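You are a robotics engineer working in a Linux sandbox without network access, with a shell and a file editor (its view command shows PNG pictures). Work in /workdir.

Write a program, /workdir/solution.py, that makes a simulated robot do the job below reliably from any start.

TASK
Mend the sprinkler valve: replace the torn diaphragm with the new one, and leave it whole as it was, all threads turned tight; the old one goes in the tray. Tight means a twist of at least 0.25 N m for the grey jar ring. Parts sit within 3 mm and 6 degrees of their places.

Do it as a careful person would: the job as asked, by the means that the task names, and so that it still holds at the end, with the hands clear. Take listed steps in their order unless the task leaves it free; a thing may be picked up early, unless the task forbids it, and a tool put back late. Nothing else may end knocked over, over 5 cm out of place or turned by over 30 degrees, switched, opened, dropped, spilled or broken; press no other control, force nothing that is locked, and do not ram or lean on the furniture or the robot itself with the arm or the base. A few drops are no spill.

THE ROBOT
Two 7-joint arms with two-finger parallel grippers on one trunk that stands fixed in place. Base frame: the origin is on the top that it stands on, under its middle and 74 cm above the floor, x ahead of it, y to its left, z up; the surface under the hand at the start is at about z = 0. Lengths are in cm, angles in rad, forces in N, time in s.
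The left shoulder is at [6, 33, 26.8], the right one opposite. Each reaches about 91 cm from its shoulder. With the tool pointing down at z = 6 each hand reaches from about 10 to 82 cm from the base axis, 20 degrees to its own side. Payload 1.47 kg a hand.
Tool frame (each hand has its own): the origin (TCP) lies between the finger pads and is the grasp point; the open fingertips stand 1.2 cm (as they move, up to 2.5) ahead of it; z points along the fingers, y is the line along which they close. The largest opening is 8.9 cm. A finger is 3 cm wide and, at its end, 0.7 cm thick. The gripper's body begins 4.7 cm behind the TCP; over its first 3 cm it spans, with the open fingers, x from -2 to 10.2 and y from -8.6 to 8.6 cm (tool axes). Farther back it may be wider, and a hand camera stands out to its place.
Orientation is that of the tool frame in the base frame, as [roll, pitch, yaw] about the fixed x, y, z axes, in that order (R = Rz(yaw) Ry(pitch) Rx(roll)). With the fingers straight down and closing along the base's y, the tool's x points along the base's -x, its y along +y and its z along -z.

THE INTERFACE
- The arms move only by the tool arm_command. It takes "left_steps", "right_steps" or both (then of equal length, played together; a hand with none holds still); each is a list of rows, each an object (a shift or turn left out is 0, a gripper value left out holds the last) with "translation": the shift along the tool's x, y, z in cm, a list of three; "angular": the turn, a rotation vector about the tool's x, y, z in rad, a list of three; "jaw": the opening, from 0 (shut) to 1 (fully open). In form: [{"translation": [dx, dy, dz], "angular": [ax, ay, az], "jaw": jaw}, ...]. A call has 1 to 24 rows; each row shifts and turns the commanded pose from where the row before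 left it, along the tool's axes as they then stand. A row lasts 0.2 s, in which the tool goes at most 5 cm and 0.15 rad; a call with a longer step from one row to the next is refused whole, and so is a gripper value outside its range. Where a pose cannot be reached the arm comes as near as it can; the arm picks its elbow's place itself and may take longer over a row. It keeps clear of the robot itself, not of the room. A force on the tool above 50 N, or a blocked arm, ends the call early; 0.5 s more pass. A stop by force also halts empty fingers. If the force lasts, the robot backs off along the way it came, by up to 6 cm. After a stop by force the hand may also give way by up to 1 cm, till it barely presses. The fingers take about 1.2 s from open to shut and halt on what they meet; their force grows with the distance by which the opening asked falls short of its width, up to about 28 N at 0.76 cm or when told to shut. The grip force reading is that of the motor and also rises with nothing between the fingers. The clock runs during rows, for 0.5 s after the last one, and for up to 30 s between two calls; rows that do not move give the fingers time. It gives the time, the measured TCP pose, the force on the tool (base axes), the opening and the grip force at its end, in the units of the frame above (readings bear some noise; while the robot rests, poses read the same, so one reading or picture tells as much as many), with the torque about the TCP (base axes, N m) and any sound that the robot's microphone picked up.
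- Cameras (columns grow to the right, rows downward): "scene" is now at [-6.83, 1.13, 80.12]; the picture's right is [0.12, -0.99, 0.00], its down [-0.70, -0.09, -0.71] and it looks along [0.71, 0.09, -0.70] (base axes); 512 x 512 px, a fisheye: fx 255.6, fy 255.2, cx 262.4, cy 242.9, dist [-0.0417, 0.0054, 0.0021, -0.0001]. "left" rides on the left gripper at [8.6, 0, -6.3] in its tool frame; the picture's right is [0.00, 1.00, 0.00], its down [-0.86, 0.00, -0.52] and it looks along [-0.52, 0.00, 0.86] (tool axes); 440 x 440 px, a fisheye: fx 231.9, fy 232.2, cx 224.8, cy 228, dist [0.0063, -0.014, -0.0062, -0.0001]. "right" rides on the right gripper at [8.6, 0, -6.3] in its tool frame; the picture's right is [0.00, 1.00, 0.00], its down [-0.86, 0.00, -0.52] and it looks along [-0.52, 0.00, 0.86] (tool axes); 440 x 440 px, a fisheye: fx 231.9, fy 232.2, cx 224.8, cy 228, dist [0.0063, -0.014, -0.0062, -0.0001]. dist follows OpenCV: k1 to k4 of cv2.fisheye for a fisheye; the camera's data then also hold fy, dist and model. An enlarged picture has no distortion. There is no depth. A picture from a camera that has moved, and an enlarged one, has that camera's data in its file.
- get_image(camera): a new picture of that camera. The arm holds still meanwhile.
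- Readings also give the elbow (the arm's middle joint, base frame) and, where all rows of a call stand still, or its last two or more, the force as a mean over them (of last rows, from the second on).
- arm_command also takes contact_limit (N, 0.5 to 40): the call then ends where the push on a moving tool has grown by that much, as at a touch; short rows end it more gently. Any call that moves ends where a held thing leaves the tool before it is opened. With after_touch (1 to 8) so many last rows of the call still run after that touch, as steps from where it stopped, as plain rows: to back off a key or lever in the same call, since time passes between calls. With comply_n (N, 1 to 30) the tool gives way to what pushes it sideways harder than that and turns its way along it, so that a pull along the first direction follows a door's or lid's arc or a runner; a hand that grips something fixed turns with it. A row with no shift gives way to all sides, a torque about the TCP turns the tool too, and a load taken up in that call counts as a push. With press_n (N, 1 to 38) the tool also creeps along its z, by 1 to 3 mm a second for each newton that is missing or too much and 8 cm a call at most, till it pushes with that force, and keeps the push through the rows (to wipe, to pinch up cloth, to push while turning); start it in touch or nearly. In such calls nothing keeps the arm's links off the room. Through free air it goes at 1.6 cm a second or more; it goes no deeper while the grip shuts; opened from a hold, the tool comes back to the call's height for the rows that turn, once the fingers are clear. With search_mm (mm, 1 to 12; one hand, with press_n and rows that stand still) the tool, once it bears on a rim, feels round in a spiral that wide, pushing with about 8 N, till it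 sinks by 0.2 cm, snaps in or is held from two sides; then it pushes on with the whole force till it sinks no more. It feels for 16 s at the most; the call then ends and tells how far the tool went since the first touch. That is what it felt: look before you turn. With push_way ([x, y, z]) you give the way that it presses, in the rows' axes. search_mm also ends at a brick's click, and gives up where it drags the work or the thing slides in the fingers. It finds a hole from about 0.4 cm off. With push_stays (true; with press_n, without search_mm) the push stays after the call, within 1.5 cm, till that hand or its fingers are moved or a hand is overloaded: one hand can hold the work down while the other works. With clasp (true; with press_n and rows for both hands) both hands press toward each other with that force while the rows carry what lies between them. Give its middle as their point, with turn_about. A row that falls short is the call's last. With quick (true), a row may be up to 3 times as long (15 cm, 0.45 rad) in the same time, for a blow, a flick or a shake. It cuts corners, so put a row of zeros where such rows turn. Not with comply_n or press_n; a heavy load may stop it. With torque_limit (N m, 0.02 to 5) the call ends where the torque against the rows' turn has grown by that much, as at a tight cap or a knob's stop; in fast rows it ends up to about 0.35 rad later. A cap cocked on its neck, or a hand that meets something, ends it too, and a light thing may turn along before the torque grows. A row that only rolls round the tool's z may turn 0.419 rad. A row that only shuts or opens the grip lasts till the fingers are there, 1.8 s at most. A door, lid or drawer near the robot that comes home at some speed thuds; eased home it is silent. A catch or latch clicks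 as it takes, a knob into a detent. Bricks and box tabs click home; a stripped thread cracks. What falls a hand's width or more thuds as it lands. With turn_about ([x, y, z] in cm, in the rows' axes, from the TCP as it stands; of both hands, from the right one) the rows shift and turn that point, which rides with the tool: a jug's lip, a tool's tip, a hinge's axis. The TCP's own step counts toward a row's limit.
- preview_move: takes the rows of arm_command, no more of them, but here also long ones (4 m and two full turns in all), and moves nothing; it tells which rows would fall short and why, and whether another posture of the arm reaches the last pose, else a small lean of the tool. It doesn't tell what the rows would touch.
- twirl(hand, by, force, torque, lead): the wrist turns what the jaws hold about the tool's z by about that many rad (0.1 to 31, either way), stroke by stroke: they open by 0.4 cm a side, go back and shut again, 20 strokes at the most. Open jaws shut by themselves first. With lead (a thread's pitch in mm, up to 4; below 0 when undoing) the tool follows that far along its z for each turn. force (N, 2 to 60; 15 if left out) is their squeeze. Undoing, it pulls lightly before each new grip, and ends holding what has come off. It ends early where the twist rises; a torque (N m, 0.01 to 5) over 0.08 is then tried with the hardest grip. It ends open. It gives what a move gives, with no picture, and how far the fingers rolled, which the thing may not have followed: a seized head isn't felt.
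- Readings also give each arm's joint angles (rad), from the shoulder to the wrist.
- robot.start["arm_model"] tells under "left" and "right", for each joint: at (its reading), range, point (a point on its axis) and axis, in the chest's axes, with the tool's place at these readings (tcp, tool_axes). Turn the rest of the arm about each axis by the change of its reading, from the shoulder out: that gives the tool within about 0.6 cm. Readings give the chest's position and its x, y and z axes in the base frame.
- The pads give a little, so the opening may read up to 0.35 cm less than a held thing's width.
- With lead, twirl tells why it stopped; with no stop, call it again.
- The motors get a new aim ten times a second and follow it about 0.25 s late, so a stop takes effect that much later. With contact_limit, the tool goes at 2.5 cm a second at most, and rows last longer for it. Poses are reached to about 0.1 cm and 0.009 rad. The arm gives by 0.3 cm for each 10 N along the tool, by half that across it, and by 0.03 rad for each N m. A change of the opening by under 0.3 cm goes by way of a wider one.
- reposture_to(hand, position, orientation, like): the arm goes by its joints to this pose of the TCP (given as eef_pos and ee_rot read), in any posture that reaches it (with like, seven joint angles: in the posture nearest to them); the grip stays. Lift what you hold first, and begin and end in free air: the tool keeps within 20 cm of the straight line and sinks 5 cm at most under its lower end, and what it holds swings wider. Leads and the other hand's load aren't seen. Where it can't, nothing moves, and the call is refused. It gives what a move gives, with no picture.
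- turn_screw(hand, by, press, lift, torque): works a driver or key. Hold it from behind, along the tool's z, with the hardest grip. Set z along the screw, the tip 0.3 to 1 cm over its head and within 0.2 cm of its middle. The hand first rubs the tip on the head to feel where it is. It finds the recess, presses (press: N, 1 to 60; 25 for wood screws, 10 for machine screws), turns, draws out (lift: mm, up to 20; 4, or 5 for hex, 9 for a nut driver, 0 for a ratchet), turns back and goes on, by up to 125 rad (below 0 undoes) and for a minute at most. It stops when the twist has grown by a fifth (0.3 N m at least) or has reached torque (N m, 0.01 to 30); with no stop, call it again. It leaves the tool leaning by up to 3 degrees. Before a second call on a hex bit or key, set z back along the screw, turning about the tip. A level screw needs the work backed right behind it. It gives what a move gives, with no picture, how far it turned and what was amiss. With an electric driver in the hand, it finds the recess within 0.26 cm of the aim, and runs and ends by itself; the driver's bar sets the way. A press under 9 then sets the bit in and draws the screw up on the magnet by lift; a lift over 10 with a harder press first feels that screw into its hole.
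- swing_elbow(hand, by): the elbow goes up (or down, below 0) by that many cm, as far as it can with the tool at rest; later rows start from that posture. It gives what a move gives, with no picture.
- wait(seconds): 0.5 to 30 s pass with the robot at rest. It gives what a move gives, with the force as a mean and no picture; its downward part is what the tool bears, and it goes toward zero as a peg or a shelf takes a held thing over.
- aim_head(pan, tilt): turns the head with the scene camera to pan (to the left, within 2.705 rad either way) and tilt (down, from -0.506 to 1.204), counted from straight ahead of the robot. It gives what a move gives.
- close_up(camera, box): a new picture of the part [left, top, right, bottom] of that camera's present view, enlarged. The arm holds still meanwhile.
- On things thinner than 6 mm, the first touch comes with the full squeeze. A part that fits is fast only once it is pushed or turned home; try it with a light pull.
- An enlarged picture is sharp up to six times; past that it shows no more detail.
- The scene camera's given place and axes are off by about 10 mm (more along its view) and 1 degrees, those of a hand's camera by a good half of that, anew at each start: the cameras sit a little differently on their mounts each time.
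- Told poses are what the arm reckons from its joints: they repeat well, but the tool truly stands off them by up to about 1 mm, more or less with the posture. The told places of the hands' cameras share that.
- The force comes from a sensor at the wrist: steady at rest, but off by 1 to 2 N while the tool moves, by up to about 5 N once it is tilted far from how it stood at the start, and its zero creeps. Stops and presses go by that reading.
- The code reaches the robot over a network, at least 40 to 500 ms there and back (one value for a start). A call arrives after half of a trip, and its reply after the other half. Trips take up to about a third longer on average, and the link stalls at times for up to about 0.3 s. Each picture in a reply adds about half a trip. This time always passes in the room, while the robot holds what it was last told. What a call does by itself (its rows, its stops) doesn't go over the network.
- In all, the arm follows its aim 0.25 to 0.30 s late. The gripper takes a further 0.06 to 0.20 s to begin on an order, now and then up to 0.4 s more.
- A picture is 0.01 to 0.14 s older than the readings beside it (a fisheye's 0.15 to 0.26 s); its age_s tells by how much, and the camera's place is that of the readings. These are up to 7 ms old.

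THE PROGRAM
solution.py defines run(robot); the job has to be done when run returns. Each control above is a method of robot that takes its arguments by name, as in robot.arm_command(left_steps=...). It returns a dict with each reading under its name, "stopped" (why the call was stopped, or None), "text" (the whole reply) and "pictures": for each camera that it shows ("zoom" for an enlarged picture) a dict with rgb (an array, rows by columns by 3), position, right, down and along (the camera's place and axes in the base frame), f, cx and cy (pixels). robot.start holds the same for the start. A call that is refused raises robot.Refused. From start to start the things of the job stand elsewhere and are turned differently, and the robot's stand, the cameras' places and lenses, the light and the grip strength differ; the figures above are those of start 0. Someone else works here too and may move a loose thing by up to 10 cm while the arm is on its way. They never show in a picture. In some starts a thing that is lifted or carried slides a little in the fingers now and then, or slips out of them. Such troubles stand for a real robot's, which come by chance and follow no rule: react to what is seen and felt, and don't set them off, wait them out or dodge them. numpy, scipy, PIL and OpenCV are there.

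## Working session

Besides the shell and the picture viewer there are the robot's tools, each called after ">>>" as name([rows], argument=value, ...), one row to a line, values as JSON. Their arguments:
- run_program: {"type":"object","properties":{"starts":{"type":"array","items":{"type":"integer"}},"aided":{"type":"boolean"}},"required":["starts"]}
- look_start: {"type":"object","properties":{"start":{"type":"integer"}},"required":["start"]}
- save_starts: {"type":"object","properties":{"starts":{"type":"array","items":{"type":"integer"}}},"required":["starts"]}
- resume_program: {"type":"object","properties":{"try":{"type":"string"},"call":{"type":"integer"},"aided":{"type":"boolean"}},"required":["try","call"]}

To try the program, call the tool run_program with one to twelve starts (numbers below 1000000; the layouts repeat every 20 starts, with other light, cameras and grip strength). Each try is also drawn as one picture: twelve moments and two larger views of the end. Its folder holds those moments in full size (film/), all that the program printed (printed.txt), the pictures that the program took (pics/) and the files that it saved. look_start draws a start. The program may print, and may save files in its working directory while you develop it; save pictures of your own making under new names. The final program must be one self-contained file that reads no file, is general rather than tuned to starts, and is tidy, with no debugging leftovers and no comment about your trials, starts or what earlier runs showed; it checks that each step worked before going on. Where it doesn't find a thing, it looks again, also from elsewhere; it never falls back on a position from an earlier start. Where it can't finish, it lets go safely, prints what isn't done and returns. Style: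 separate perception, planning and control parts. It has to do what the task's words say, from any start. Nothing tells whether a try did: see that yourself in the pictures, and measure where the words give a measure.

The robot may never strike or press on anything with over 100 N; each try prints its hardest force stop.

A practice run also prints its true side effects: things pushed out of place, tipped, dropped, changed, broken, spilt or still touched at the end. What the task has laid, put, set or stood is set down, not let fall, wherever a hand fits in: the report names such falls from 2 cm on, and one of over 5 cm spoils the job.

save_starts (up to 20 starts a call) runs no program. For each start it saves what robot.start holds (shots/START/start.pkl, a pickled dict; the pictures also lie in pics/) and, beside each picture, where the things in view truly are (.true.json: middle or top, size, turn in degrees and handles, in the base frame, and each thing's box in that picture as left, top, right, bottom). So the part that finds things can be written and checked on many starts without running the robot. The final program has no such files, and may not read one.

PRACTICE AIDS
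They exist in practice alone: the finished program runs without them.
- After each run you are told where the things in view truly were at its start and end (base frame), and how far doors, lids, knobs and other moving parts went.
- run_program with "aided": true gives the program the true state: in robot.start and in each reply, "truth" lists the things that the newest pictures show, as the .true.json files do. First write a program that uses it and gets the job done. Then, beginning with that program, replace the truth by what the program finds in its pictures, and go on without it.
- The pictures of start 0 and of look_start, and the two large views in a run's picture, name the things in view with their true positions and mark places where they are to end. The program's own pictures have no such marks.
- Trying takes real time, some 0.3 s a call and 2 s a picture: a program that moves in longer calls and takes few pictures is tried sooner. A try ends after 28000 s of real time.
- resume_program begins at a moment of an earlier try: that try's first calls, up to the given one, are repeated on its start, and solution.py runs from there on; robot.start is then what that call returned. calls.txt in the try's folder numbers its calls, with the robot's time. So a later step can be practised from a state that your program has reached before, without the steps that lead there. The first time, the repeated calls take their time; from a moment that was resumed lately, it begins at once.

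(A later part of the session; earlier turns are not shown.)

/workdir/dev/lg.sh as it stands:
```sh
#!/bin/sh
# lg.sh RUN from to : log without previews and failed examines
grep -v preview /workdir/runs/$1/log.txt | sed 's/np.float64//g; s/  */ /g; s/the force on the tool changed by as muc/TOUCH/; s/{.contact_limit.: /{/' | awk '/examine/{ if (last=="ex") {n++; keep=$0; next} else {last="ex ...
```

```bash
cd /workdir && cat src/d_control.py; cat src/z_debug.py
```

```text
# ======================================================================================
# Control
# ======================================================================================

LOW_ELBOW = 45.0


class FellShort(Trouble):
    """The arm could not get to a pose."""


class Dropped(Trouble):
    """The held part has left the fingers."""

    def __init__(self, part, place):
        super().__init__(f'the {part.name} slipped out of the fingers')
        self.part, self.place = part, place


class Link:
    """The robot, with its latest readings."""

    def __init__(self, robot):
        self.robot, self.readings, self.settled = robot, robot.start, False

    def act(self, control, **arguments):
        try:
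            self.readings = getattr(self.robot, control)(**arguments)
        except self.robot.Refused as refusal:
            raise Trouble(f'{control} was refused: {refusal}')
        self.settled = False
        return self.readings

    def settle(self):
        if not self.settled:
            self.act('wait', seconds=0.8)
            self.settled = True

    def close_up(self, camera, local, radius):
        """An enlarged picture of the ball of that radius round a point given in the camera's frame."""
        lens = self.robot.start['pictures'][camera]
        size = lens['rgb'].shape[0]
        aside = max(np.hypot(*local[:2]), 1e-6)
        middle = [lens['cx'], lens['cy']] + lens['f'] * np.arctan2(aside, local[2]) * local[:2] / aside
        half = np.clip(lens['f'] * np.arctan(radius / np.linalg.norm(local)), size / 12, size / 2.8)
        u, v = np.clip(middle, half, size - half)
        self.settle()
        box = [int(u - half), int(v - half), int(u + half), int(v + half)]
        return self.robot.close_up(camera=camera, box=box)['pictures']['zoom']


class Arm:
    """One arm with its gripper and its camera."""

    def __init__(self, link, side):
        self.link, self.side = link, side
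        self.sign = 1 if side == 'left' else -1
        self.offsets = []           # of the tool's place as the camera's data give it, from its reading
        self.mount = NOMINAL_MOUNT
        self.valve = None           # the valve's axis as this arm sees it, once its camera is calibrated
        self.part = None            # what it holds, that part's pose in the tool frame, and the opening
        self.grip, self.width = None, 0.0
        self.slanted = False        # whether the part was taken as it lay, rather than upright
        self.aim = self.pose

    def reading(self, name):
        return self.link.readings[f'{self.side}_{name}']

    @property
    def pose(self):
        offset = np.mean(self.offsets, 0) if self.offsets else 0
        axes = Rotation.from_euler('xyz', self.reading('ee_rot')).as_matrix()
        return frame(np.array(self.reading('eef_pos')) + offset, axes)

    @property
    def gap(self):
        return self.reading('finger_gap')

    @property
    def twist(self):
        return self.sign * self.reading('joint angles')[6]

    def body(self):
        """Points on the hand and on what it holds, also should that slide, in the tool frame."""
        points = Fingers(self.gap).underside()
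        if self.part is None:
            return points
        held = transform(self.grip, self.part.shape.hull[::3])
        return np.vstack([points, held, held + [0, 0, SLIDE]])

    def settle(self):
        """Lets the arm come to rest, and reckons further moves from where it really is."""
        self.link.settle()
        self.aim = self.pose
        self.check_hold()

    def check_hold(self):
        if self.part is not None and self.gap < self.width - 0.28:
            part, self.part = self.part, None
            raise Dropped(part, self.pose)

    def hold(self, part, pose, slanted=False):
        """Notes that the fingers now hold a part that has the given pose."""
        self.part, self.grip, self.width, self.slanted = part, inverse(self.pose) @ pose, self.gap, slanted

    def tool_for(self, place, heading):
        return tool_for(place, heading, self.part.shape, self.grip)

    def look(self, point, radius):
        self.settle()
        picture = self.link.close_up(self.side, transform(inverse(self.pose @ self.mount), point), radius)
        tool = camera_pose(picture) @ inverse(NOMINAL_MOUNT)
        self.offsets.append(tool[:3, 3] - self.reading('eef_pos'))
        self.aim = self.pose
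        return View(picture, tool @ self.mount, tool, self.gap)

    @staticmethod
    def rows(start, poses):
        steps = [inverse(a) @ b for a, b in zip([start, *poses], poses)]
        return [{'translation': step[:3, 3].tolist(), 'angular': Rotation.from_matrix(step[:3, :3]).as_rotvec().tolist()}
                for step in steps]

    def can_follow(self, route):
        poses = [self.aim]
        for stop in route:
            if not np.allclose(stop, poses[-1], atol=0.003):
                unturned = abs(wrap(heading_of(poses[-1]) - heading_of(self.aim))) < 0.01
                poses += between(self.side, poses[-1], stop, 9.0, 0.6, self.twist if unturned else None)
        if len(poses) == 1:
            return True
        if len(poses) > 25:
            poses = [poses[k] for k in np.linspace(0, len(poses) - 1, 25).round().astype(int)]
        try:
            preview = self.link.robot.preview_move(**{f'{self.side}_steps': self.rows(poses[0], poses[1:])})
        except self.link.robot.Refused:
            return False
        return 'fall short' not in preview['text']

    def command(self, rows, **options):
        """Sends rows and checks that a held part is still there; tells whether the call was stopped."""
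        reply = self.link.act('arm_command', **{f'{self.side}_steps': rows}, **options)
        short = 'out of reach' in reply['text']
        if reply['stopped'] or short:
            self.aim = self.pose
        self.check_hold()
        if short:
            raise FellShort(f'the {self.side} arm fell short')
        return bool(reply['stopped'])

    def follow(self, poses, **options):
        for k in range(0, len(poses), 24):
            rows = self.rows(self.aim, poses[k:k + 24])
            self.aim = poses[k:k + 24][-1]
            if self.command(rows, **options):
                return True
        return False

    def feel(self, target, force, step=0.15):
        """Moves straight toward a pose till something pushes back; tells whether it did."""
        return self.follow(between(self.side, self.aim, target, step, 0.05, self.twist), contact_limit=force)

    def move(self, target):
        """Moves straight to a pose through free air."""
        if np.allclose(target, self.aim, atol=0.003):
            return
        step = 4.0 if self.part is None else 2.5
        if self.follow(between(self.side, self.aim, target, step, 0.14, self.twist)):
            raise Trouble(f'the {self.side} arm was stopped on its way')

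    def keep_elbow_up(self):
        """Swings the elbow back up if it has sunk, which would bring the forearm near the table."""
        if self.reading('elbow')[2] < LOW_ELBOW:
            self.link.act('swing_elbow', hand=self.side, by=15)
            self.check_hold()

    def roll(self, angle, rate=0.41, lead=0.0, **options):
        """Turns about the tool's z, following a thread of the given pitch."""
        turns = np.linspace(0, angle, int(np.ceil(abs(angle) / rate)) + 1)[1:]
        return self.follow([self.aim @ frame([0, 0, lead * a / (2 * np.pi)], turn(z=a)) for a in turns], **options)

    def set_gap(self, gap):
        self.command([{'jaw': min(1.0, gap / MAX_GAP)}])

    def release(self):
        gap, self.part = opening_for(self.part, self.slanted), None
        self.set_gap(gap)

    def line_up(self, place):
        """Brings the foot of the held part over a place as closely as the arm can."""
        for _ in range(5):
            self.settle()
            error = (place - self.pose @ self.grip)[:2, 3]
            if np.hypot(*error) < 0.05:
                break
            self.move(shifted(self.aim, *0.8 * error))

    def press(self, force, **options):
        """Pushes along the tool's z with the given force."""
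        self.command([{'translation': [0, 0, 0]}] * 10, press_n=force, **options)
        self.aim = self.pose




# ---- debugging (development only)
import pickle, traceback
#CFG
np.set_printoptions(suppress=True, precision=2, linewidth=200)
LOG = open('log.txt', 'w'); DATA = []; LAST = {'drops': 0, 'elbow': 99}
def log(*a): print(*a, file=LOG, flush=True)
def tr(name):
    for t in LAST.get('truth') or []:
        if name.split()[-1] in t['name'] and (name.split()[0] in t['name']): return f"TRUE {t['centre']} foot {t['foot_top_z'][0]} tilt {t['tilt']}"
    return ''
class Spy:
    def __init__(s, r):
        s.r = r; s.start = r.start; s.Refused = r.Refused; s.n = 0
        LAST['rng'] = np.random.default_rng(int(abs(r.start['left_eef_pos'][0] * 1000 + r.start['pictures']['left']['rgb'].sum())) + CFG.get('seed', 0))
    def inject(s, k):
        job, rng = LAST.get('job'), LAST['rng']
        if job is None or job.arm.part is None or LAST['drops'] >= CFG.get('drops', 0) or 'press_n' in k: return None
        arm = job.arm; key = arm.side + '_steps'; rows = k.get(key); part = arm.part
        if not rows or 'jaw' in rows[0] or arm.slanted or part.name not in CFG.get('parts', [part.name]): return None
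        if apart(arm.aim, arm.valve) < 2 and arm.aim[2, 3] < part.seat + part.grip + 1.2: return None
        if apart(arm.aim, arm.valve) < 2 and rng.random() > CFG.get('valve', 1): return None
        if rng.random() > CFG['p'] * min(len(rows), 8) / 5: return None
        cut = int(rng.integers(1, len(rows) + 1)); LAST['drops'] += 1
        wide = {'jaw': min(1, (arm.width + 1.5) / MAX_GAP)}; shut = {'jaw': part.squeeze / MAX_GAP}
        r = s.r.arm_command(**{**k, key: rows[:cut]}); s.n += 1
        p = np.array(r[arm.side + '_eef_pos']); far = np.hypot(*(p[:2] - arm.valve[:2, 3])) > 7
        tilt = rng.uniform(*CFG.get('tilts', (0.5, 0.95))) if far and p[2] > 7 and rng.random() < CFG.get('tilt', 0) else 0
        at = frame(p, Rotation.from_euler('xyz', r[arm.side + '_ee_rot']).as_matrix()); obst = job.table.obstacles()
        while tilt > 0.05 and obst.room(transform(at @ frame(axes=turn(y=tilt)), Fingers(arm.gap + 1.5).underside())).min() < 3: tilt -= 0.1
        tilt = max(tilt, 0) * (tilt > 0.05)
        log(f'NOTE inject drop of {part.name} at', p, 'tilt', round(tilt, 2))
        if tilt:
            s.r.arm_command(**{key: [{'angular': [0, tilt / 8, 0]}] * 8}); s.n += 2
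        s.r.arm_command(**{key: [wide, {}, {}, {}]}); s.n += 1
        if tilt: s.r.arm_command(**{key: [{'angular': [0, -tilt / 8, 0]}] * 8})
        r = s.r.arm_command(**{key: [shut]})
        return {**r, 'stopped': 'injected'}
    def __getattr__(s, name):
        f = getattr(s.r, name)
        def g(**k):
            r = s.inject(k) if name == 'arm_command' else None
            s.n += 1; r = r or f(**k)
            if 'truth' in r: LAST['truth'] = r['truth']
            if name == 'preview_move' and 'fall short' in r['text']: log(f'  #{s.n} preview', r['text'][:130].replace('\n', ' '))
            if name in ('arm_command', 'twirl'):
                side = k.get('hand') or ('left' if 'left_steps' in k else 'right')
                known = ('stopped in', 'time_s', 'left_', 'right_', 'chest', 'head', 'left joints', 'right joints', 'stops so far')
                extra = [l[:200] for l in r['text'].split('\n') if not l.startswith(known)]
                opts = {a: b for a, b in k.items() if 'steps' not in a}
                if r[side + '_elbow'][2] < min(45, LAST['elbow'] - 2): LAST['elbow'] = r[side + '_elbow'][2]; log(f'  #{s.n} NOTE low elbow', r[side + '_elbow'], r[side + '_eef_pos'], r[side + '_ee_rot'])
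                if r['stopped'] or extra or 'press_n' in k:
                    log(f'  #{s.n} t{r["time_s"]} {side}', opts, r[side + '_eef_pos'], 'F', r[side + '_force'], 'gap', r[side + '_finger_gap'], (r['stopped'] or '').split('):')[-1][:(40 if 'as much as was asked' in (r['stopped'] or '') else 160)], *extra)
            return r
        return g
_look = Arm.look
def look(self, point, radius):
    v = _look(self, point, radius); LAST['view'] = v
    return v
Arm.look = look
_locate = locate
def locate(view, shape, guesses, *a, **k):
    s = _locate(view, shape, guesses, *a, **k); LAST['found'] = s; LAST['guess'] = guesses[0]
    return s
def keep(part, v, pose, guess, **k):
    j = LAST['job']
    DATA.append(dict(n=j.link.robot.n, part=part.name, rgb=v.rgb, f=v.f, c=v.centre, camera=v.camera, tool=v.tool, gap=j.arm.gap, pose=pose, guess=guess, held=j.arm.part is not None, valve=j.arm.valve, inside=[q.name for q in j.table.inside], truth=LAST.get('truth'), **k))
def lean_text(pose): return f'lean {np.degrees(lean_of(pose)):.0f}' + (f' yaw {np.degrees(np.arctan2(pose[1, 2], pose[0, 2])):.0f}' if lean_of(pose) > 0.1 else '')
_sight = Job.sight
def sight(self, part, guess, reach, upright=None):
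    p = _sight(self, part, guess, reach, upright); s = LAST['found']
    keep(part, LAST['view'], s.pose, guess)
    log(f'  #{self.link.robot.n} sight {part.name}', 'OK' if p is not None else 'NO', round(s.support, 2), s.pose[:3, 3], 'd', (s.pose - guess)[:3, 3], lean_text(s.pose), tr(part.name))
    return p
Job.sight = sight
_tumbled = locate_tumbled
def locate_tumbled(view, part, point, *a):
    out = list(_tumbled(view, part, point, *a)); best = max(out or [Sighting(frame(point), 0)], key=lambda s: s.support)
    keep(part, view, best.pose, frame(point), examined=True)
    log(f"  #{LAST['job'].link.robot.n} examine", point, np.array([s.support for s in out]), middle_of(part.shape, best.pose), lean_text(best.pose), tr(part.name))
    return out
_tri = triangulate
def triangulate(first, second, shape, pose, screens):
    s = _tri(first, second, shape, pose, screens)
    if s.support > 0.4: log('     fused', round(s.support, 2), middle_of(shape, s.pose), lean_text(s.pose))
    return s
_hiding = Table.hiding_places
def hiding_places(self, view, spot):
    out = _hiding(self, view, spot); j = LAST['job']
    DATA.append(dict(n=j.link.robot.n, part='wide', rgb=view.rgb, f=view.f, c=view.centre, camera=view.camera, tool=view.tool, gap=j.arm.gap, spot=spot, places=out, truth=LAST.get('truth'), table=pickle.dumps({**self.__dict__, 'inside': [p.name for p in self.inside], 'loose': {p.name: v for p, v in self.loose.items()}, 'lost': {}})))
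    log(f'  #{j.link.robot.n} wide', spot[:2, 3], len(out))
    return out
Table.hiding_places = hiding_places
_track = track_held
def track_held(view, shape, expected, screens):
    s = _track(view, shape, expected, screens); j = LAST['job']; part = j.arm.part
    keep(part, view, s.pose, expected)
    log(f'  #{j.link.robot.n} held {part.name}', 'askew' if s is LAST['found'] else 'slid', round(s.support, 2), s.pose[:3, 3], 'd', view.tool[:3, :3].T @ (s.pose - expected)[:3, 3], lean_text(s.pose), tr(part.name))
    return s
def spy(cls, name, after=None, before=None):
    f = getattr(cls, name)
    def g(self, *a, **k):
        if cls is Job: LAST['job'] = self
        log(f'#{self.link.robot.n} t{self.link.readings["time_s"]} {name}', *[x.name if isinstance(x, Part) else x[:3, 3] for x in a if isinstance(x, (Part, np.ndarray))])
        if before: before(self, *a)
        try: r = f(self, *a, **k)
        except Trouble as e: log('  !!', name, type(e).__name__, e); raise
        if after: log('   ', *after(self))
        return r
    setattr(cls, name, g)
def mover(j, part=None):
    rng = LAST['rng']
    if rng.random() < CFG.get('mover', 0):
        a = rng.uniform(0, 7); d = rng.uniform(1, 10) * np.array([np.cos(a), np.sin(a)]); log('NOTE belief moved', d)
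        if part is None: j.table.tray = shifted(j.table.tray, *d)
        elif part in j.table.loose: j.table.loose[part] = shifted(j.table.loose[part], *d)
for n_ in ('set_down', 'insert', 'search', 'take_from_valve', 'unscrew_ring', 'tighten_ring', 'check_tray'): spy(Job, n_)
spy(Job, 'pick_up', before=mover); spy(Job, 'discard', before=mover)
spy(Job, 'grasp', lambda j: ('gap', j.arm.gap, 'tilt', np.degrees(np.arcsin(j.arm.pose[2, 0])).round(), 'twist', round(j.arm.twist, 2), 'elbow', j.arm.reading('elbow')))
spy(Arm, 'release', lambda a: ('tilt', np.degrees(np.arcsin(a.pose[2, 0])).round(), 'twist', round(a.twist, 2), 'elbow', a.reading('elbow')))
spy(Job, 'calibrate', lambda j: (j.arm.side, j.arm.valve[:3, 3], (inverse(NOMINAL_MOUNT) @ j.arm.mount)[:3, 3], 'offset', np.mean(j.arm.offsets, 0)))
spy(Job, 'find_tray', lambda j: (j.table.tray[:2, 3],))
spy(Job, 'survey', lambda j: ('yaw', np.degrees(np.arctan2(j.table.board[1, 0], j.table.board[0, 0])).round(1), 'tray', None if j.table.tray is None else j.table.tray[:2, 3], 'new', [p[:2, 3] for p in j.table.loose.values()], cv2.imwrite('map.png', np.dstack([j.table.obstacles().heights * 9 + 60 * (j.table.obstacles().heights > 0), j.table.bare * 90, 0 * j.table.bare]).clip(0, 255).astype(np.uint8)[::-1, ::-1])),
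    before=lambda j: setattr(j, 'arm', j.arms[int(CFG.get('right', 0))]))
spy(Arm, 'line_up', lambda a: ('err', (a.pose @ a.grip - a.valve)[:2, 3], 'z', (a.pose @ a.grip)[2, 3].round(2)))
_run = run
def run(robot):
    try: _run(Spy(robot))
    except Exception: log(traceback.format_exc()); raise
    finally: pickle.dump(DATA, open('data.pkl', 'wb'))
```

```bash
cd /workdir && sed -n 1,290p src/e_job.py
```

```text
# ======================================================================================
# The job
# ======================================================================================

STROKE = 3.0
TIGHT = 0.45        # N m
ATTEMPTS = 6        # at picking a part up
SETBACKS = 6        # that one step may suffer

Step = namedtuple('Step', 'name action essential', defaults=[True])


class Job:
    def __init__(self, robot):
        self.link = Link(robot)
        self.link.settle()
        self.arms = [Arm(self.link, 'left'), Arm(self.link, 'right')]
        self.table = Table()
        self.surveyed = self.binned = self.tight = self.checked = False

    # ---- getting about ----------------------------------------------------------------

    def rest(self, arm):
        """Takes an arm up and out to its own side."""
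        aside = frame([40, arm.sign * 54, max(36.0, arm.aim[2, 3])], downward(arm.sign * 0.55))
        if not self.surveyed or self.travel([aside]) is None:
            arm.move(at_height(arm.aim, aside[2, 3]))
            arm.move(aside)

    def travel(self, tools, rise=0.0, tries=8):
        """Goes to `rise` over the first of the tool poses that is in reach and gives that pose, else None."""
        arm = self.arm
        obstacles = self.table.obstacles()
        remaining = list(tools)
        for _ in range(min(tries, len(remaining))):
            tool = remaining.pop(0)
            for route in plan_routes(obstacles, arm.side, arm.aim, shifted(tool, z=rise), arm.body()):
                if arm.can_follow([*route, tool]):
                    try:
                        for stop in route:
                            arm.keep_elbow_up()
                            arm.move(stop)
                        return tool
                    except FellShort:
                        break
            remaining.sort(key=lambda other: np.trace(other[:3, :3].T @ tool[:3, :3]) > 2.85)
        return None

    def hover(self, place, height, shunned_eye=None):
        """Goes over a place so that the camera sees it, and not as from a given eye; tells whether it could."""
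        point = place[:3, 3]
        tools = [tool_over(place, heading, height) for heading in headings_at(self.arm.side, place)]
        if shunned_eye is not None:
            tools = [tool for tool in tools
                     if angle_between((tool @ NOMINAL_MOUNT)[:3, 3] - point, shunned_eye - point) > 0.45]
        return self.travel(rank_tools(self.table.obstacles(), self.arm.side, tools, self.arm.gap, point)) is not None

    def use(self, arm):
        """Changes to an arm, and calibrates its camera if that has not been done."""
        if arm is not self.arm:
            self.rest(self.arm)
            self.arm = arm
        if arm.valve is None:
            self.calibrate()

    def other_arm(self):
        return self.arms[self.arm is self.arms[0]]

    # ---- looking ----------------------------------------------------------------------

    def head_view(self, point, radius):
        camera = camera_pose(self.link.robot.get_image(camera='scene')['pictures']['scene'])
        picture = self.link.close_up('scene', transform(inverse(camera), point), radius)
        return View(picture, camera_pose(picture))

    def survey(self):
        """Finds the valve, the tray and the new diaphragm with the head camera and maps the table."""
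        table = self.table = Table()
        for arm in self.arms:
            self.rest(arm)
        for pan, tilt in ((0, 1.19), (0.4, 1.0), (-0.4, 1.0)):
            self.link.act('aim_head', pan=pan, tilt=tilt)
            wide = self.head_view([27, 0, 0], 50)
            board = find_board(wide, Table.POINTS)
            close = self.head_view(board.pose[:3, 3] + [0, 0, 10], 8)
            valve = locate(close, table.stack(), [board.pose], 3, FREE * 0.3)
            if board.support > 0.25 and valve.support > 0.35:
                break
        else:
            raise Trouble('the valve was not found')
        table.board = frame([*valve.pose[:2, 3], 0], board.pose[:3, :3])
        table.clutter += 20 * (Table.POINTS[..., 0] > board.pose[0, 3] + 14)
        self.use(self.arm)
        wide.camera = shifted(wide.camera, *(self.arm.valve - valve.pose)[:3, 3])
        table.board = frame(self.arm.valve[:3, 3], board.pose[:3, :3])
        table.board = refine([wide], Plate(*BOARD), table.board, [1e-4] * 5 + [0.1]).pose
        tray = find_tray(wide, Table.POINTS)
        table.tray = tray.pose if tray.support > 0.4 else None
        table.survey(wide)
        blue = blobs(Table.POINTS, wide.colours(Table.POINTS + [0, 0, 1.6])['blue'], 1, 16)
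        blue = [pose for pose in blue if not table.on_card(pose)]
        if blue:
            table.loose[NEW] = min(blue, key=lambda pose: apart(pose, table.board))
            table.survey(wide)
        else:
            table.lose(NEW, table.board)
        self.surveyed = True

    def calibrate(self):
        """Looks at the valve from several sides to learn its place and the hand camera's."""
        arm, shape = self.arm, self.table.stack()
        calibration = Calibration(shape, frame(self.table.board[:3, 3]))
        arm.set_gap(MAX_GAP)
        poses = [(0, 12, 0), (0, 4, -1.9), (0, 4, 1.9), (5, 5, 0), (0, 2, 0), (0, 7, 1), (-4, 5, -1), (0, 9, -0.5)]
        for aside, rise, twist in poses:
            valve = calibration.valve()
            height = shape.height + (rise if calibration.views else max(rise, 9))
            if self.travel([tool_over(valve, outward(arm.side, valve) + twist, height) @ frame([0, aside, 0])]) is None:
                continue
            doubt = 2.0 if calibration.views else 4.5
            calibration.add(arm.look(valve[:3, 3] + [0, 0, shape.height - 3], 3.2 + 0.8 * doubt), doubt)
            arm.mount = calibration.mount()
            self.table.board = frame(calibration.valve()[:3, 3], self.table.board[:3, :3])
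            if len(calibration.views) >= 5 and np.median(calibration.finish()) > 0.5:
                arm.mount, arm.valve = calibration.mount(), calibration.valve()
                return
        raise Trouble(f'the {arm.side} camera could not be calibrated on the valve')

    def screens(self, part):
        return [(self.table.stack(without=part), self.arm.valve)]

    def seat_of(self, part):
        return shifted(self.arm.valve, z=part.seat)

    def look_at(self, part, pose, reach):
        shape = part.shape
        return self.arm.look(middle_of(shape, pose), max(shape.radius, shape.height / 2) + reach + 0.5)

    def sight(self, part, guess, reach, upright=None):
        """Looks for a part near a pose with the hand camera; gives its pose or None.

        `upright` tells that it stands level at the guessed height; it is taken from the guess if left out.
        """
        upright = lean_of(guess) < 1e-3 if upright is None else upright
        view = self.look_at(part, guess, reach)
        found = locate(view, part.shape, [guess], reach, LEVEL if upright else FREE, self.screens(part))
        if not is_recognised(view, part, found):
            return None
        floor = self.table.floor(middle_of(part.shape, found.pose))
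        return found.pose if upright else grounded(view, part.shape, found.pose, floor)

    def is_seated(self, part, foot):
        pose = self.sight(part, shifted(self.arm.valve, z=foot), 0.5, upright=False)
        return pose is not None and abs(pose[2, 3] - foot) < 0.3 and lean_of(pose) < 0.08

    def vantage_points(self, first):
        """Goes over a place and then over the rest of the table, giving a wide view from each."""
        spots = [shifted(frame([x, 0, 0]), y=self.table.board[1, 3] + y) for x in (14, 36) for y in (-34, -16, 0, 16)]
        for spot in [first] + sorted(spots, key=lambda spot: apart(spot, first)):
            if self.hover(frame([max(spot[0, 3], 17), spot[1, 3], 0]), 24):
                yield spot, self.arm.look(spot[:3, 3], 19)

    def examine(self, part, point):
        """Looks at a point from two sides for a part that may lie in any way; gives its pose or None."""
        table, shape, screens = self.table, part.shape, self.screens(part)

        def candidates(near, reach):
            view = self.look_at(part, frame(near), reach + 1)
            return view, [found for found in locate_tumbled(view, part, near, reach, screens)
                          if found.support > 0.9 * SEEN[part] and not table.is_taken(middle_of(shape, found.pose))]

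        far, first = candidates(point, 3.5)
        if not first:
            return None
        near = np.r_[middle_of(shape, max(first, key=lambda found: found.support).pose)[:2], point[2]]
        if not self.hover(frame(near), 10 + shape.height, far.camera[:3, 3]):
            return None
        close, second = candidates(near, 2.5)
        fits = ([triangulate(far, close, shape, found.pose, screens) for found in first]
                + [triangulate(close, far, shape, found.pose, screens) for found in second])
        found = max(fits, key=lambda fit: fit.support)
        if not is_recognised(close, part, found) or table.is_taken(middle_of(shape, found.pose)):
            return None
        return grounded(close, shape, found.pose, table.floor(middle_of(shape, found.pose)))

    def search(self, part):
        """Finds a lost part, be it in the valve, on it or anywhere on the table."""
        table, last, seat = self.table, self.table.lost[part], self.seat_of(part)
        self.arm.set_gap(opening_for(part))
        near_valve = apart(last, seat) < 7
        if near_valve and self.hover(seat, part.grip + 6) and self.is_seated(part, part.seat):
            table.put_inside(part)
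            return
        for spot, view in self.vantage_points(last):
            for point in [seat[:3, 3]] * int(near_valve and apart(spot, seat) < 20) + table.hiding_places(view, spot):
                pose = self.examine(part, point)
                if pose is not None:
                    table.put_loose(part, pose)
                    return
        raise Trouble(f'the {part.name} was not found')

    def keep_track(self, part, reach):
        """Looks at a loose part again, and searches for it if it has gone; tells whether it was still there."""
        seen = self.sight(part, self.table.place_of(part), reach)
        if seen is None:
            self.table.lose(part, self.table.place_of(part))
            self.search(part)
        else:
            self.table.loose[part] = seen
        return seen is not None

    def find_tray(self):
        first = self.table.board if self.table.tray is None else self.table.tray
        for spot, view in self.vantage_points(first):
            points = patch_around(spot, 20, 0.4)
            held = [] if self.arm.part is None else [(self.arm.part.shape, view.tool @ self.arm.grip)]
            tray = find_tray(view, points, view.screened(points, held))
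            if tray.support > 0.55:
                self.table.tray = tray.pose
                return
        raise Trouble('the tray was not found')

    def check_grip(self):
        """Measures anew how the held part sits in the fingers."""
        arm = self.arm
        arm.settle()
        view = self.look_at(arm.part, arm.pose @ arm.grip, 0.7)
        found = track_held(view, arm.part.shape, view.tool @ arm.grip, self.screens(arm.part))
        if found.support > SEEN[arm.part]:
            arm.grip = inverse(view.tool) @ found.pose

    # ---- handling ---------------------------------------------------------------------

    def lower_onto(self, tool, force):
        """Feels its way down to a grasp; tells whether it got there."""
        return not self.arm.feel(tool, force, 0.4) or self.arm.pose[2, 3] < tool[2, 3] + 0.3

    def grasp(self, part, pose):
        """Shuts the fingers on a part; tells whether they hold it."""
        arm, slanted = self.arm, has_toppled(pose)
        width = 2 * part.shape.radius if slanted else part.width
        arm.set_gap(max(part.squeeze, (width - 0.7) * slanted))
        if not width - 0.3 < arm.gap < width + 0.15:
            arm.set_gap(opening_for(part, slanted))
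            return False
        seen = self.sight(part, pose, 0.5)
        arm.hold(part, pose if seen is None else seen, slanted)
        return True

    def check_seat(self, part):
        """Lifts the open hand off a part in the valve and makes sure that the part is seated."""
        self.arm.move(shifted(self.arm.aim, z=4))
        if not self.is_seated(part, part.seat):
            self.table.lose(part, self.arm.valve)
            raise Trouble(f'the {part.name} is not seated')

    def take_from_valve(self, part):
        arm, seat = self.arm, self.seat_of(part)
        arm.set_gap(opening_for(part))
        tool = self.travel([tool_over(seat, outward(arm.side, seat) + twist, part.grip) for twist in (0, 1, -1)], rise=4)
        if tool is None:
            raise Trouble('the valve is out of reach')
        if not (self.lower_onto(tool, 6) and self.grasp(part, seat)):
            self.check_seat(part)
            raise Trouble(f'the fingers did not get hold of the {part.name}')
        self.lift_out()

    def lift_out(self):
        """Draws the held part straight up till it is clear of the valve; leaves it there if it catches."""
        arm, part, start = self.arm, self.arm.part, self.arm.aim
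        self.table.inside.remove(part)
        rise = self.table.stack().height + 1.0 - (arm.aim @ arm.grip)[2, 3]
        if arm.feel(shifted(start, z=rise), 8, 0.4):
            arm.feel(shifted(start, z=-0.5), 12)
            arm.release()
            self.table.put_inside(part)
            raise Trouble(f'the {part.name} caught on the valve')

    def pick_up(self, part):
        """Takes a loose part with the arm that reaches it."""
        table, shape, failed, out_of_reach = self.table, part.shape, [], set()
        for _ in range(ATTEMPTS):
            arm, pose = self.arm, table.place_of(part)
            arm.set_gap(opening_for(part, has_toppled(pose)))
            tools = rank_grasps(table.obstacles(without=part), arm.side, part, pose)
            tools.sort(key=lambda tool: sum(abs(wrap(heading_of(tool) - heading)) < 0.6 for heading in failed))
            tool = self.travel(tools, rise=6)
            if tool is None:
                out_of_reach.add(arm)
```

```bash
cd /workdir && sed -n 290,560p src/e_job.py
```

```text
                out_of_reach.add(arm)
                if self.other_arm() in out_of_reach:
                    break
                self.use(self.other_arm())
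                continue
            if not self.keep_track(part, 2.0):
                failed.append(heading_of(tool))
                continue
            seen = table.place_of(part)
            if not are_alike(shape, seen, pose, 0.8):
                continue
            tool = shifted(tool, *(middle_of(shape, seen) - middle_of(shape, pose)))
            arm.move(at_height(tool, arm.aim[2, 3]))
            if self.lower_onto(tool, 5):
                pose = self.sight(part, seen, 1.0)
                if pose is None and is_tilted(tool):
                    pose = seen
                if pose is not None and are_alike(shape, pose, seen, 0.4) and self.grasp(part, pose):
                    del table.loose[part]
                    return
            failed.append(heading_of(tool))
            arm.move(shifted(tool, z=6))
        table.lose(part, table.place_of(part))
        raise Trouble(f'the {part.name} could not be picked up')

    def set_down(self, place, slack):
        """Stands the held part on a place; tells whether it met the surface there, at most `slack` too high."""
        arm, part = self.arm, self.arm.part
        tools = rank_tools(self.table.obstacles(), arm.side,
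                           [arm.tool_for(place, heading) for heading in headings_at(arm.side, place)],
                           opening_for(part, arm.slanted), place[:3, 3] + [0, 0, part.shape.height])
        tool = self.travel(tools, rise=6.5, tries=4)
        if tool is None:
            return False
        self.check_grip()
        tool = arm.tool_for(place, heading_of(tool))
        arm.move(shifted(tool, z=6.5))
        touched = arm.feel(shifted(tool, z=1.0), 5, 0.4) or arm.feel(shifted(tool, z=-0.8), 2.5)
        hand_sunk = max(0.0, place[2, 3] - transform(tool, Fingers(arm.gap).underside())[:, 2].min())
        if not touched or arm.pose[2, 3] > tool[2, 3] + hand_sunk + slack:
            arm.move(shifted(tool, z=6.5))
            return False
        self.table.loose[part] = frame([*(arm.pose @ arm.grip)[:2, 3], place[2, 3]])
        arm.release()
        arm.move(shifted(arm.aim, z=5))
        self.keep_track(part, 1.0)
        return True

    def park(self):
        part = self.arm.part
        for attempt, spot in zip(range(10), self.table.parking_spots(part, self.arm.side)):
            if self.set_down(spot, min(0.3 + 0.3 * attempt, 1.2)):
                return
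        raise Trouble(f'no place was found for the {part.name}')

    def fetch(self, part):
        """Sees to it that the hand holds that part upright, or nothing; a toppled part is stood up first."""
        for _ in range(ATTEMPTS):
            if self.arm.part is not None and (self.arm.part is not part or self.arm.slanted):
                self.park()
            if self.arm.part is part:
                return
            self.pick_up(part)
        raise Trouble(f'the {part.name} could not be stood up')

    def insert(self):
        """Lowers the held part onto its seat in the valve."""
        arm, part = self.arm, self.arm.part
        seat = self.seat_of(part)
        clear = self.table.stack().height + SLIDE + 1.0 - part.seat
        tool = self.travel([arm.tool_for(seat, outward(arm.side, seat) + twist) for twist in (0, 1, -1)], rise=clear)
        if tool is None:
            raise Trouble('the valve is out of reach')

        def over_seat(height):
            return shifted(arm.tool_for(seat, heading_of(tool)), z=height)

        def gap_to_seat():
            return (arm.pose @ arm.grip)[2, 3] - part.seat

        self.check_grip()
        arm.move(over_seat(clear))
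        for attempt in range(4):
            arm.feel(over_seat(part.entry + 0.5), 4, 0.4)
            self.check_grip()
            arm.move(over_seat(part.entry + 0.5))
            arm.line_up(seat)
            arm.feel(shifted(arm.aim, z=-part.entry - 0.7), 2.5)
            if gap_to_seat() > 0.25:
                arm.press(6, **({'comply_n': 1} if attempt < 2 else {'search_mm': 3}))
            if gap_to_seat() <= 0.25:
                return
            arm.move(shifted(arm.aim, z=part.entry + 0.5 - gap_to_seat()))
        self.park()
        raise Trouble(f'the {part.name} did not go in')

    # ---- the ring's thread ------------------------------------------------------------

    def grip_ring(self, twist):
        """Takes the ring on the valve, with the wrist turned by `twist`."""
        arm = self.arm
        arm.set_gap(opening_for(RING))
        height = self.table.ring_foot + RING.grip
        tool = tool_over(arm.valve, outward(arm.side, arm.valve) + twist, height)
        if apart(arm.aim, tool) < 0.6 and abs(arm.aim[2, 3] - height) < 1.2:
            arm.move(tool_over(arm.valve, heading_of(arm.aim), height))
            arm.roll(wrap(heading_of(arm.aim) - outward(arm.side, arm.valve)) - twist)
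        elif self.travel([tool], rise=6) is None or not self.lower_onto(tool, 6):
            raise Trouble('the fingers did not get down to the ring')
        arm.set_gap(RING.squeeze)
        if abs(arm.gap - RING.width) > 0.3:
            arm.set_gap(opening_for(RING))
            raise Trouble('the fingers did not get hold of the ring')

    def turn_ring(self, angle, **options):
        """Gives the ring one stroke; tells whether that was stopped."""
        self.grip_ring(angle / 2)
        stopped = self.arm.roll(angle, rate=0.3, lead=PITCH, **options)
        self.table.ring_foot = np.clip(self.table.ring_foot - PITCH * angle / (2 * np.pi), RING_HOME, RING.seat)
        return stopped

    def unscrew_ring(self):
        arm = self.arm
        for _ in range(16):
            self.turn_ring(-STROKE)
            if not arm.feel(shifted(arm.aim, z=0.6), 5):
                arm.hold(RING, frame(transform(arm.pose, [0, 0, RING.grip])))
                self.lift_out()
                return
        raise Trouble('the ring did not come off')

    def let_go_of_ring(self):
        self.arm.set_gap(opening_for(RING))
        self.arm.move(shifted(self.arm.aim, z=4))

    def tighten_ring(self):
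        """Screws the ring down, makes sure that it is home and not cocked, and only then turns it tight."""
        arm = self.arm
        for _ in range(12):
            if self.turn_ring(STROKE, torque_limit=0.12):
                break
        self.let_go_of_ring()
        if not self.is_seated(RING, RING_HOME):
            self.unscrew_ring()
            raise Trouble('the ring did not go down on its thread')
        self.table.ring_foot = RING_HOME
        self.grip_ring(STROKE / 2)
        reply = self.link.act('twirl', hand=arm.side, by=4, force=30, torque=TIGHT, lead=10 * PITCH)
        arm.aim = arm.pose
        self.let_go_of_ring()
        if 'rose to the torque' not in reply['text'] or not self.is_seated(RING, RING_HOME):
            raise Trouble('the ring is not tight')
        self.tight = True

    # ---- the steps --------------------------------------------------------------------

    def take_out(self, part):
        self.fetch(None)
        if part is RING:
            self.unscrew_ring()
        else:
            self.take_from_valve(part)

    def discard(self):
        if self.is_binned():
            self.check_tray()
            return
        self.fetch(TORN)
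        for attempt in range(4):
            self.find_tray()
            if self.set_down(frame([*self.table.tray[:2, 3], TRAY_FLOOR]), 0.3 + 0.3 * attempt):
                self.check_tray()
                return
        raise Trouble('the tray could not be reached')

    def is_binned(self):
        pose = self.table.loose.get(TORN)
        return pose is not None and self.table.in_tray(middle_of(TORN.shape, pose)) and bottom_of(TORN.shape, pose) < 1

    def check_tray(self):
        """Makes sure that the torn diaphragm lies in the tray."""
        self.binned = False
        self.find_tray()
        self.keep_track(TORN, 1.0)
        if not self.is_binned():
            raise Trouble('the torn diaphragm is not in the tray')
        self.binned, self.checked = True, self.tight

    def install(self, part):
        self.fetch(part)
        self.insert()
        self.arm.release()
        self.table.put_inside(part)
        self.check_seat(part)

    def remaining(self):
        """The steps that are still to be done, in their order."""
        table, steps = self.table, []
        if not self.surveyed:
            steps.append(Step('find the valve', self.survey))
        steps += [Step(f'find the {part.name}', partial(self.search, part), part is not TORN) for part in table.lost]
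        steps += [Step(f'lift the {part.name} off the valve', partial(self.fetch, part))
                  for part, pose in table.loose.items() if table.on_valve(pose)]
        if TORN in table.inside:
            steps += [Step(f'take out the {part.name}', partial(self.take_out, part)) for part in table.inside[::-1]]
        if not self.binned:
            steps.append(Step('put the torn diaphragm in the tray', self.discard, False))
        steps += [Step(f'put in the {part.name}', partial(self.install, part))
                  for part in (NEW, SPRING, BONNET, RING) if TORN in table.inside or part not in table.inside]
        if not self.tight:
            steps.append(Step('tighten the ring', self.tighten_ring))
        if self.binned and not self.checked:
            steps.append(Step('check the tray', self.check_tray, False))
        return steps

    def work(self):
        """Goes through the steps till none is left or one that the rest depend on has failed too often.

        The other arm takes over at every second setback of a step.
        """
        setbacks, stuck = Counter(), False
        while True:
            steps = [step for step in self.remaining() if step.essential or setbacks[step.name] < SETBACKS]
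            if not steps or setbacks[steps[0].name] >= SETBACKS:
                return
            step = steps[0]
            try:
                if stuck:
                    stuck = False
                    self.fetch(None)
                    self.use(self.other_arm())
                else:
                    step.action()
            except Trouble as trouble:
                print(f'{step.name}: {trouble}')
                setbacks[step.name] += 1
                if isinstance(trouble, Dropped):
                    self.table.lose(trouble.part, trouble.place)
                else:
                    stuck = self.surveyed and setbacks[step.name] % 2 == 0

    def let_go(self):
        """Lowers a part that is still held onto whatever is below."""
        if self.arm.part is not None:
            self.arm.feel(at_height(self.arm.aim, 2), 4, 0.4)
            self.arm.release()

    def finish(self):
        """Puts down what is still held and takes the hand clear."""
        for action in (partial(self.fetch, None), self.let_go, partial(self.rest, self.arm)):
            try:
                action()
            except Trouble as trouble:
                print(trouble)


def run(robot):
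    job = Job(robot)
    try:
        job.work()
    finally:
        job.finish()
    undone = [step.name for step in job.remaining()]
    print('Not done: ' + '; '.join(undone) if undone else 'The valve is mended and the torn diaphragm is in the tray.')
```

```bash
cd /workdir && sh dev/lg.sh 030_start5 1 400 | tail -75
```

```text
 #175 sight torn diaphragm OK 0.9 [19.53 -2.44 0.4 ] d [ 0.04 0.01 -0. ] lean 0 TRUE [19.6, -2.6, 2.0] foot 0.4 tilt 0
#175 t255.7 pick_up new diaphragm
 #181 sight new diaphragm OK 0.8 [39.58 10.72 0. ] d [0.54 0.2 0. ] lean 0 TRUE [39.7, 10.6, 1.6] foot 0.0 tilt 0
 #185 sight new diaphragm OK 0.72 [39.58 10.7 0. ] d [ 0. -0.02 0. ] lean 0 TRUE [39.7, 10.6, 1.6] foot 0.0 tilt 0
#185 t268.4 grasp new diaphragm [39.58 10.7 0. ]
 #188 sight new diaphragm OK 0.52 [39.62 10.75 0. ] d [0.04 0.05 0. ] lean 0 TRUE [39.7, 10.7, 1.6] foot 0.0 tilt 1
 gap 1.18 tilt 0.0 twist -0.48 elbow [14.01, 28.42, 55.09]
#188 t271.5 insert
 #194 held new diaphragm askew 0.68 [32.51 21.07 12.23] d [ 0.06 -0.02 -0.11] lean 1 TRUE [32.5, 21.0, 13.7] foot 12.1 tilt 1
 #198 held new diaphragm slid 0.79 [32.5 21.07 8.52] d [ 0. -0. 0.01] lean 0 TRUE [32.5, 21.0, 10.0] foot 8.4 tilt 1
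#199 t284.2 line_up [32.45 21.11 7.1 ]
 err [0.04 0.03] z 8.61
 #203 t291.0 left {2.5} [32.52, 21.04, 11.51] F [-0.5, 0.0, 0.8] gap 1.18 TOUCH
#203 t291.0 release
 tilt 1.0 twist -0.09 elbow [-2.09, 34.69, 55.41]
 #207 sight new diaphragm OK 0.85 [32.54 21.12 7.18] d [0.09 0.01 0.08] lean 0 TRUE [32.5, 21.1, 8.7] foot 7.1 tilt 0
#207 t294.4 pick_up spring
#211 t300.9 calibrate
 right [32.55 21.07 -0. ] [-0.25 0.39 -0.21] offset [ 0.02 -0.02 -0.05]
 !! pick_up Trouble the spring could not be picked up
#240 t340.7 search spring
 #246 wide [41.18 16.47] 6
 #247 examine [40.84 17.24 0. ] [0.38 0.38 0.83] [40.99 17.43 0.74] lean 90 yaw 105 TRUE [41.0, 17.4, 0.9] foot -0.2 tilt 90
   ... 0 more
 #252 examine [40.99 17.43 0. ] [0.41 0.39 0.79] [41.04 17.5 0.86] lean 90 yaw -75 TRUE [41.0, 17.4, 0.9] foot -0.2 tilt 90
 fused 0.6 [41.05 17.48 0.85] lean 90 yaw 105
 fused 0.61 [41.05 17.49 0.85] lean 90 yaw -75
#252 t352.8 pick_up spring
 !! pick_up Trouble the spring could not be picked up
#257 t364.0 search spring
 #263 wide [40.76 18.54] 8
 #264 examine [40.87 17.16 0. ] [0.42 0.48 0.86] [41.01 17.47 0.79] lean 90 yaw 106 TRUE [41.0, 17.4, 0.9] foot -0.2 tilt 90
   ... 0 more
 #269 examine [41.01 17.47 0. ] [0.42 0.41 0.79] [41.04 17.51 0.88] lean 90 yaw 105 TRUE [41.0, 17.4, 0.9] foot -0.2 tilt 90
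 fused 0.73 [41.04 17.5 0.87] lean 90 yaw 105
 fused 0.78 [41.02 17.51 0.89] lean 90 yaw 105
#269 t380.1 pick_up spring
NOTE belief moved [-2.17 -2.87]
 !! pick_up Trouble the spring could not be picked up
#274 t392.0 search spring
 #280 wide [39.16 13.56] 6
 #281 examine [40.68 17.86 0. ] [0.47 0.47 0.74] [40.86 17.6 0.71] lean 90 yaw 105 TRUE [41.0, 17.4, 0.9] foot -0.2 tilt 90
   ... 0 more
 #286 examine [40.86 17.6 0. ] [0.38 0.35 0.84] [40.88 17.48 0.8 ] lean 90 yaw -74 TRUE [41.0, 17.4, 0.9] foot -0.2 tilt 90
 fused 0.77 [40.92 17.53 0.98] lean 90 yaw 105
 fused 0.67 [40.94 17.54 0.97] lean 90 yaw -74
#286 t406.6 pick_up spring
NOTE belief moved [-1.3 3.06]
 !! pick_up Trouble the spring could not be picked up
#291 t415.8 search spring
 #297 wide [39.86 19.49] 6
 #298 examine [40.67 17.58 0. ] [0.38 0.48 0.67] [40.86 17.51 0.66] lean 90 yaw 105 TRUE [41.0, 17.4, 0.9] foot -0.2 tilt 90
   ... 0 more
 #303 examine [40.86 17.51 0. ] [0.41 0.44 0.82] [40.88 17.5 0.95] lean 90 yaw 105 TRUE [41.0, 17.4, 0.9] foot -0.2 tilt 90
 fused 0.56 [40.87 17.48 1.02] lean 90 yaw 105
 fused 0.57 [40.88 17.48 1.02] lean 90 yaw 105
#303 t430.7 pick_up spring
 !! pick_up Trouble the spring could not be picked up
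#308 t440.3 search spring
 #314 wide [41.17 16.51] 6
 #315 examine [40.8 17.23 0. ] [0.4 0.42 0.82] [40.96 17.42 0.67] lean 90 yaw -75 TRUE [41.0, 17.4, 0.9] foot -0.2 tilt 90
   ... 0 more
 #320 examine [40.96 17.42 0. ] [0.42 0.38 0.76] [41.04 17.5 0.86] lean 89 yaw 105 TRUE [41.0, 17.4, 0.9] foot -0.2 tilt 90
 fused 0.72 [41.01 17.48 0.97] lean 90 yaw -75
 fused 0.73 [41.01 17.48 0.97] lean 90 yaw 105
#320 t455.4 pick_up spring
NOTE belief moved [-1.66 -0.97]
 !! pick_up Trouble the spring could not be picked up
#325 t466.8 search spring
 #331 wide [39.69 15.41] 6
 #332 examine [40.84 17.33 0. ] [0.45 0.41 0.74] [40.99 17.43 0.71] lean 90 yaw 106 TRUE [41.0, 17.4, 0.9] foot -0.2 tilt 90
   ... 0 more
 #338 examine [40.99 17.43 0. ] [0.43 0.34 0.79] [41.04 17.48 0.93] lean 90 yaw 105 TRUE [41.0, 17.4, 0.9] foot -0.2 tilt 90
 fused 0.61 [41.03 17.49 0.95] lean 90 yaw 105
 fused 0.66 [41.02 17.49 0.95] lean 90 yaw 105
```

```bash
cd /workdir && sh dev/lg.sh 030_start17 1 400 230 | tail -75
```

```text
 fused 0.42 [32.48 2.87 3.03] lean 2
 fused 0.55 [32.48 6.47 6.15] lean 155 yaw 83
#149 t212.3 pick_up bonnet
 #156 sight bonnet NO 0.47 [32.38 5.6 9.04] d [0.05 0.32 0.31] lean 156 yaw 80 TRUE [38.9, 13.0, 2.6] foot -1.8 tilt 128
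#156 t221.3 search bonnet
 #163 sight bonnet NO 0.4 [32.72 6.02 8.31] d [ 0.29 0.22 -0.04] lean 0 TRUE [38.9, 13.0, 2.6] foot -1.8 tilt 128
 #168 wide [32.33 5.27] 7
 #169 examine [32.43 5.81 8.35] [0.57 0.44 0.41 0.49] [33.07 4.94 10.92] lean 18 yaw -57 TRUE [38.9, 13.0, 2.6] foot -1.8 tilt 128
   ... 0 more
 #173 examine [33.07 4.94 8.35] [0.51 0.49 0.43 0.49] [31.93 4.74 11.36] lean 18 yaw -114 TRUE [38.9, 13.0, 2.6] foot -1.8 tilt 128
 fused 0.56 [32.63 5.44 8.97] lean 15 yaw -68
 fused 0.62 [32.41 5.33 9.21] lean 14 yaw -94
 fused 0.46 [32.65 6.07 8.44] lean 2
 #179 sight bonnet NO 0.46 [32.24 5.83 6.08] d [-0.21 -0.19 -0.37] lean 12 yaw -93 TRUE [38.9, 13.0, 2.6] foot -1.8 tilt 128
#179 t246.5 search bonnet
 #185 sight bonnet NO 0.39 [32.93 5.5 8.27] d [ 0.5 -0.3 -0.08] lean 1 TRUE [38.9, 13.0, 2.6] foot -1.8 tilt 128
 #190 wide [32.46 6.02] 7
 #191 examine [32.43 5.81 8.35] [0.6 0.52 0.38 0.42] [33.05 4.99 10.88] lean 18 yaw -58 TRUE [38.9, 13.0, 2.6] foot -1.8 tilt 128
   ... 0 more
 #196 examine [33.05 4.99 8.35] [0.58 0.49 0.41 0.45] [31.54 4.94 11.61] lean 19 yaw -135 TRUE [38.9, 13.0, 2.6] foot -1.8 tilt 128
 fused 0.6 [32.56 5.39 9.04] lean 15 yaw -75
 fused 0.46 [32.64 5.56 8.93] lean 2
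 fused 0.43 [31.77 5.41 10.1 ] lean 17 yaw -135
 fused 0.47 [32.24 5.6 8.87] lean 4
 #202 sight bonnet NO 0.44 [32.36 5.9 5.89] d [-0.02 -0.19 -0.4 ] lean 14 yaw -72 TRUE [38.9, 13.0, 2.6] foot -1.8 tilt 128
#202 t268.4 search bonnet
 #208 sight bonnet NO 0.37 [32.86 5.51 8.15] d [ 0.43 -0.29 -0.2 ] lean 1 TRUE [38.9, 13.0, 2.6] foot -1.8 tilt 128
 #213 wide [32.37 6.09] 9
 #214 examine [32.43 5.81 8.35] [0.63 0.49 0.44 0.43] [33.05 5.07 10.86] lean 17 yaw -53 TRUE [38.9, 13.0, 2.6] foot -1.8 tilt 128
   ... 0 more
 #219 examine [33.05 5.07 8.35] [0.55 0.47 0.45 0.51] [31.52 5.03 11.55] lean 18 yaw -140 TRUE [38.9, 13.0, 2.6] foot -1.8 tilt 128
 fused 0.52 [32.59 5.49 9.03] lean 13 yaw -67
 fused 0.45 [32.65 5.67 8.87] lean 4
 fused 0.44 [31.85 5.42 10.09] lean 17 yaw -142
 #220 examine [27.21 12.02 0. ] [0.41 0.26 0.29 0.31] [32.5 12.69 3.41] lean 16 yaw 144 TRUE [38.9, 13.0, 2.6] foot -1.8 tilt 128
   ... 4 more
 #229 examine [32.47 8.2 1.6 ] [0. 0.3 0.4 0. ] [32.56 7.15 6.28] lean 119 yaw 72 TRUE [38.9, 13.0, 2.6] foot -1.8 tilt 128
 fused 0.42 [32.78 8.66 5.6 ] lean 109 yaw 85
 fused 0.56 [32.38 5.8 6.59] lean 177 yaw -171
 #236 sight bonnet OK 0.64 [32.51 5.86 9.58] d [-0. 0.04 0.14] lean 173 yaw -147 TRUE [38.9, 13.0, 2.6] foot -1.8 tilt 128
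 #240 sight bonnet NO 0.53 [32.52 5.91 9.56] d [ 0.01 0.04 -0.02] lean 173 yaw -142 TRUE [38.9, 13.0, 2.6] foot -1.8 tilt 128
#240 t309.0 grasp bonnet [32.51 5.86 9.58]
 #243 sight bonnet NO 0.37 [32.61 5.89 9.61] d [0.09 0.02 0.03] lean 171 yaw -148 TRUE [38.9, 13.0, 2.6] foot -1.8 tilt 128
 gap 4.86 tilt 44.0 twist -2.36 elbow [9.69, 31.9, 56.31]
#243 t311.7 set_down [33.5 26.5 0. ]
#243 t311.7 set_down [23.5 -1.5 0. ]
 #245 t313.0 left {} [32.56, 6.17, 10.55] F [2.3, 0.2, -1.8] gap 4.86 the force on the tool passed its limit at 52 N (the readings are from after the stop); the commanded pose is now the measured one
 !! set_down Trouble the left arm was stopped on its way
#245 t313.0 set_down [33.5 26.5 0. ]
#245 t313.0 set_down [23.5 -1.5 0. ]
 #247 t314.2 left {} [32.56, 6.11, 10.65] F [3.6, 1.3, 0.0] gap 4.86 the force on the tool passed its limit at 50 N (the readings are from after the stop); the commanded pose is now the measured one
 !! set_down Trouble the left arm was stopped on its way
#247 t314.2 set_down [33.5 26.5 0. ]
#247 t314.2 set_down [23.5 -1.5 0. ]
 #249 t315.4 left {} [32.53, 6.07, 10.8] F [1.6, 2.6, 0.8] gap 4.83 the force on the tool passed its limit at 50 N (the readings are from after the stop); the commanded pose is now the measured one
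 !! set_down Trouble the left arm was stopped on its way
#249 t315.4 set_down [33.5 26.5 0. ]
#249 t315.4 set_down [23.5 -1.5 0. ]
 #251 t316.5 left {} [32.53, 6.05, 10.84] F [1.3, 0.0, -2.6] gap 4.86 the force on the tool passed its limit at 50 N (the readings are from after the stop); the commanded pose is now the measured one
 !! set_down Trouble the left arm was stopped on its way
#251 t316.5 set_down [33.5 26.5 0. ]
#251 t316.5 set_down [23.5 -1.5 0. ]
 #253 t317.7 left {} [32.55, 6.03, 10.94] F [2.2, 1.5, 0.7] gap 4.83 the force on the tool passed its limit at 50 N (the readings are from after the stop); the commanded pose is now the measured one
 !! set_down Trouble the left arm was stopped on its way
#253 t317.7 set_down [33.5 26.5 0. ]
#253 t317.7 set_down [23.5 -1.5 0. ]
 #255 t318.9 left {} [32.54, 6.0, 10.99] F [0.3, 0.4, -2.1] gap 4.83 the force on the tool passed its limit at 50 N (the readings are from after the stop); the commanded pose is now the measured one
 !! set_down Trouble the left arm was stopped on its way
#255 t318.9 set_down [33.5 26.5 0. ]
#255 t318.9 set_down [23.5 -1.5 0. ]
 #257 t320.1 left {} [32.54, 5.93, 11.22] F [2.0, -0.2, 0.7] gap 4.83 the force on the tool passed its limit at 50 N (the readings are from after the stop); the commanded pose is now the measured one
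 !! set_down Trouble the left arm was stopped on its way
 #258 t321.0 left {4} [32.53, 5.93, 11.22] F [0.6, 1.7, 0.2] gap 4.83 TOUCH
#258 t321.0 release
 tilt 42.0 twist -2.24 elbow [8.9, 32.6, 56.4]
```

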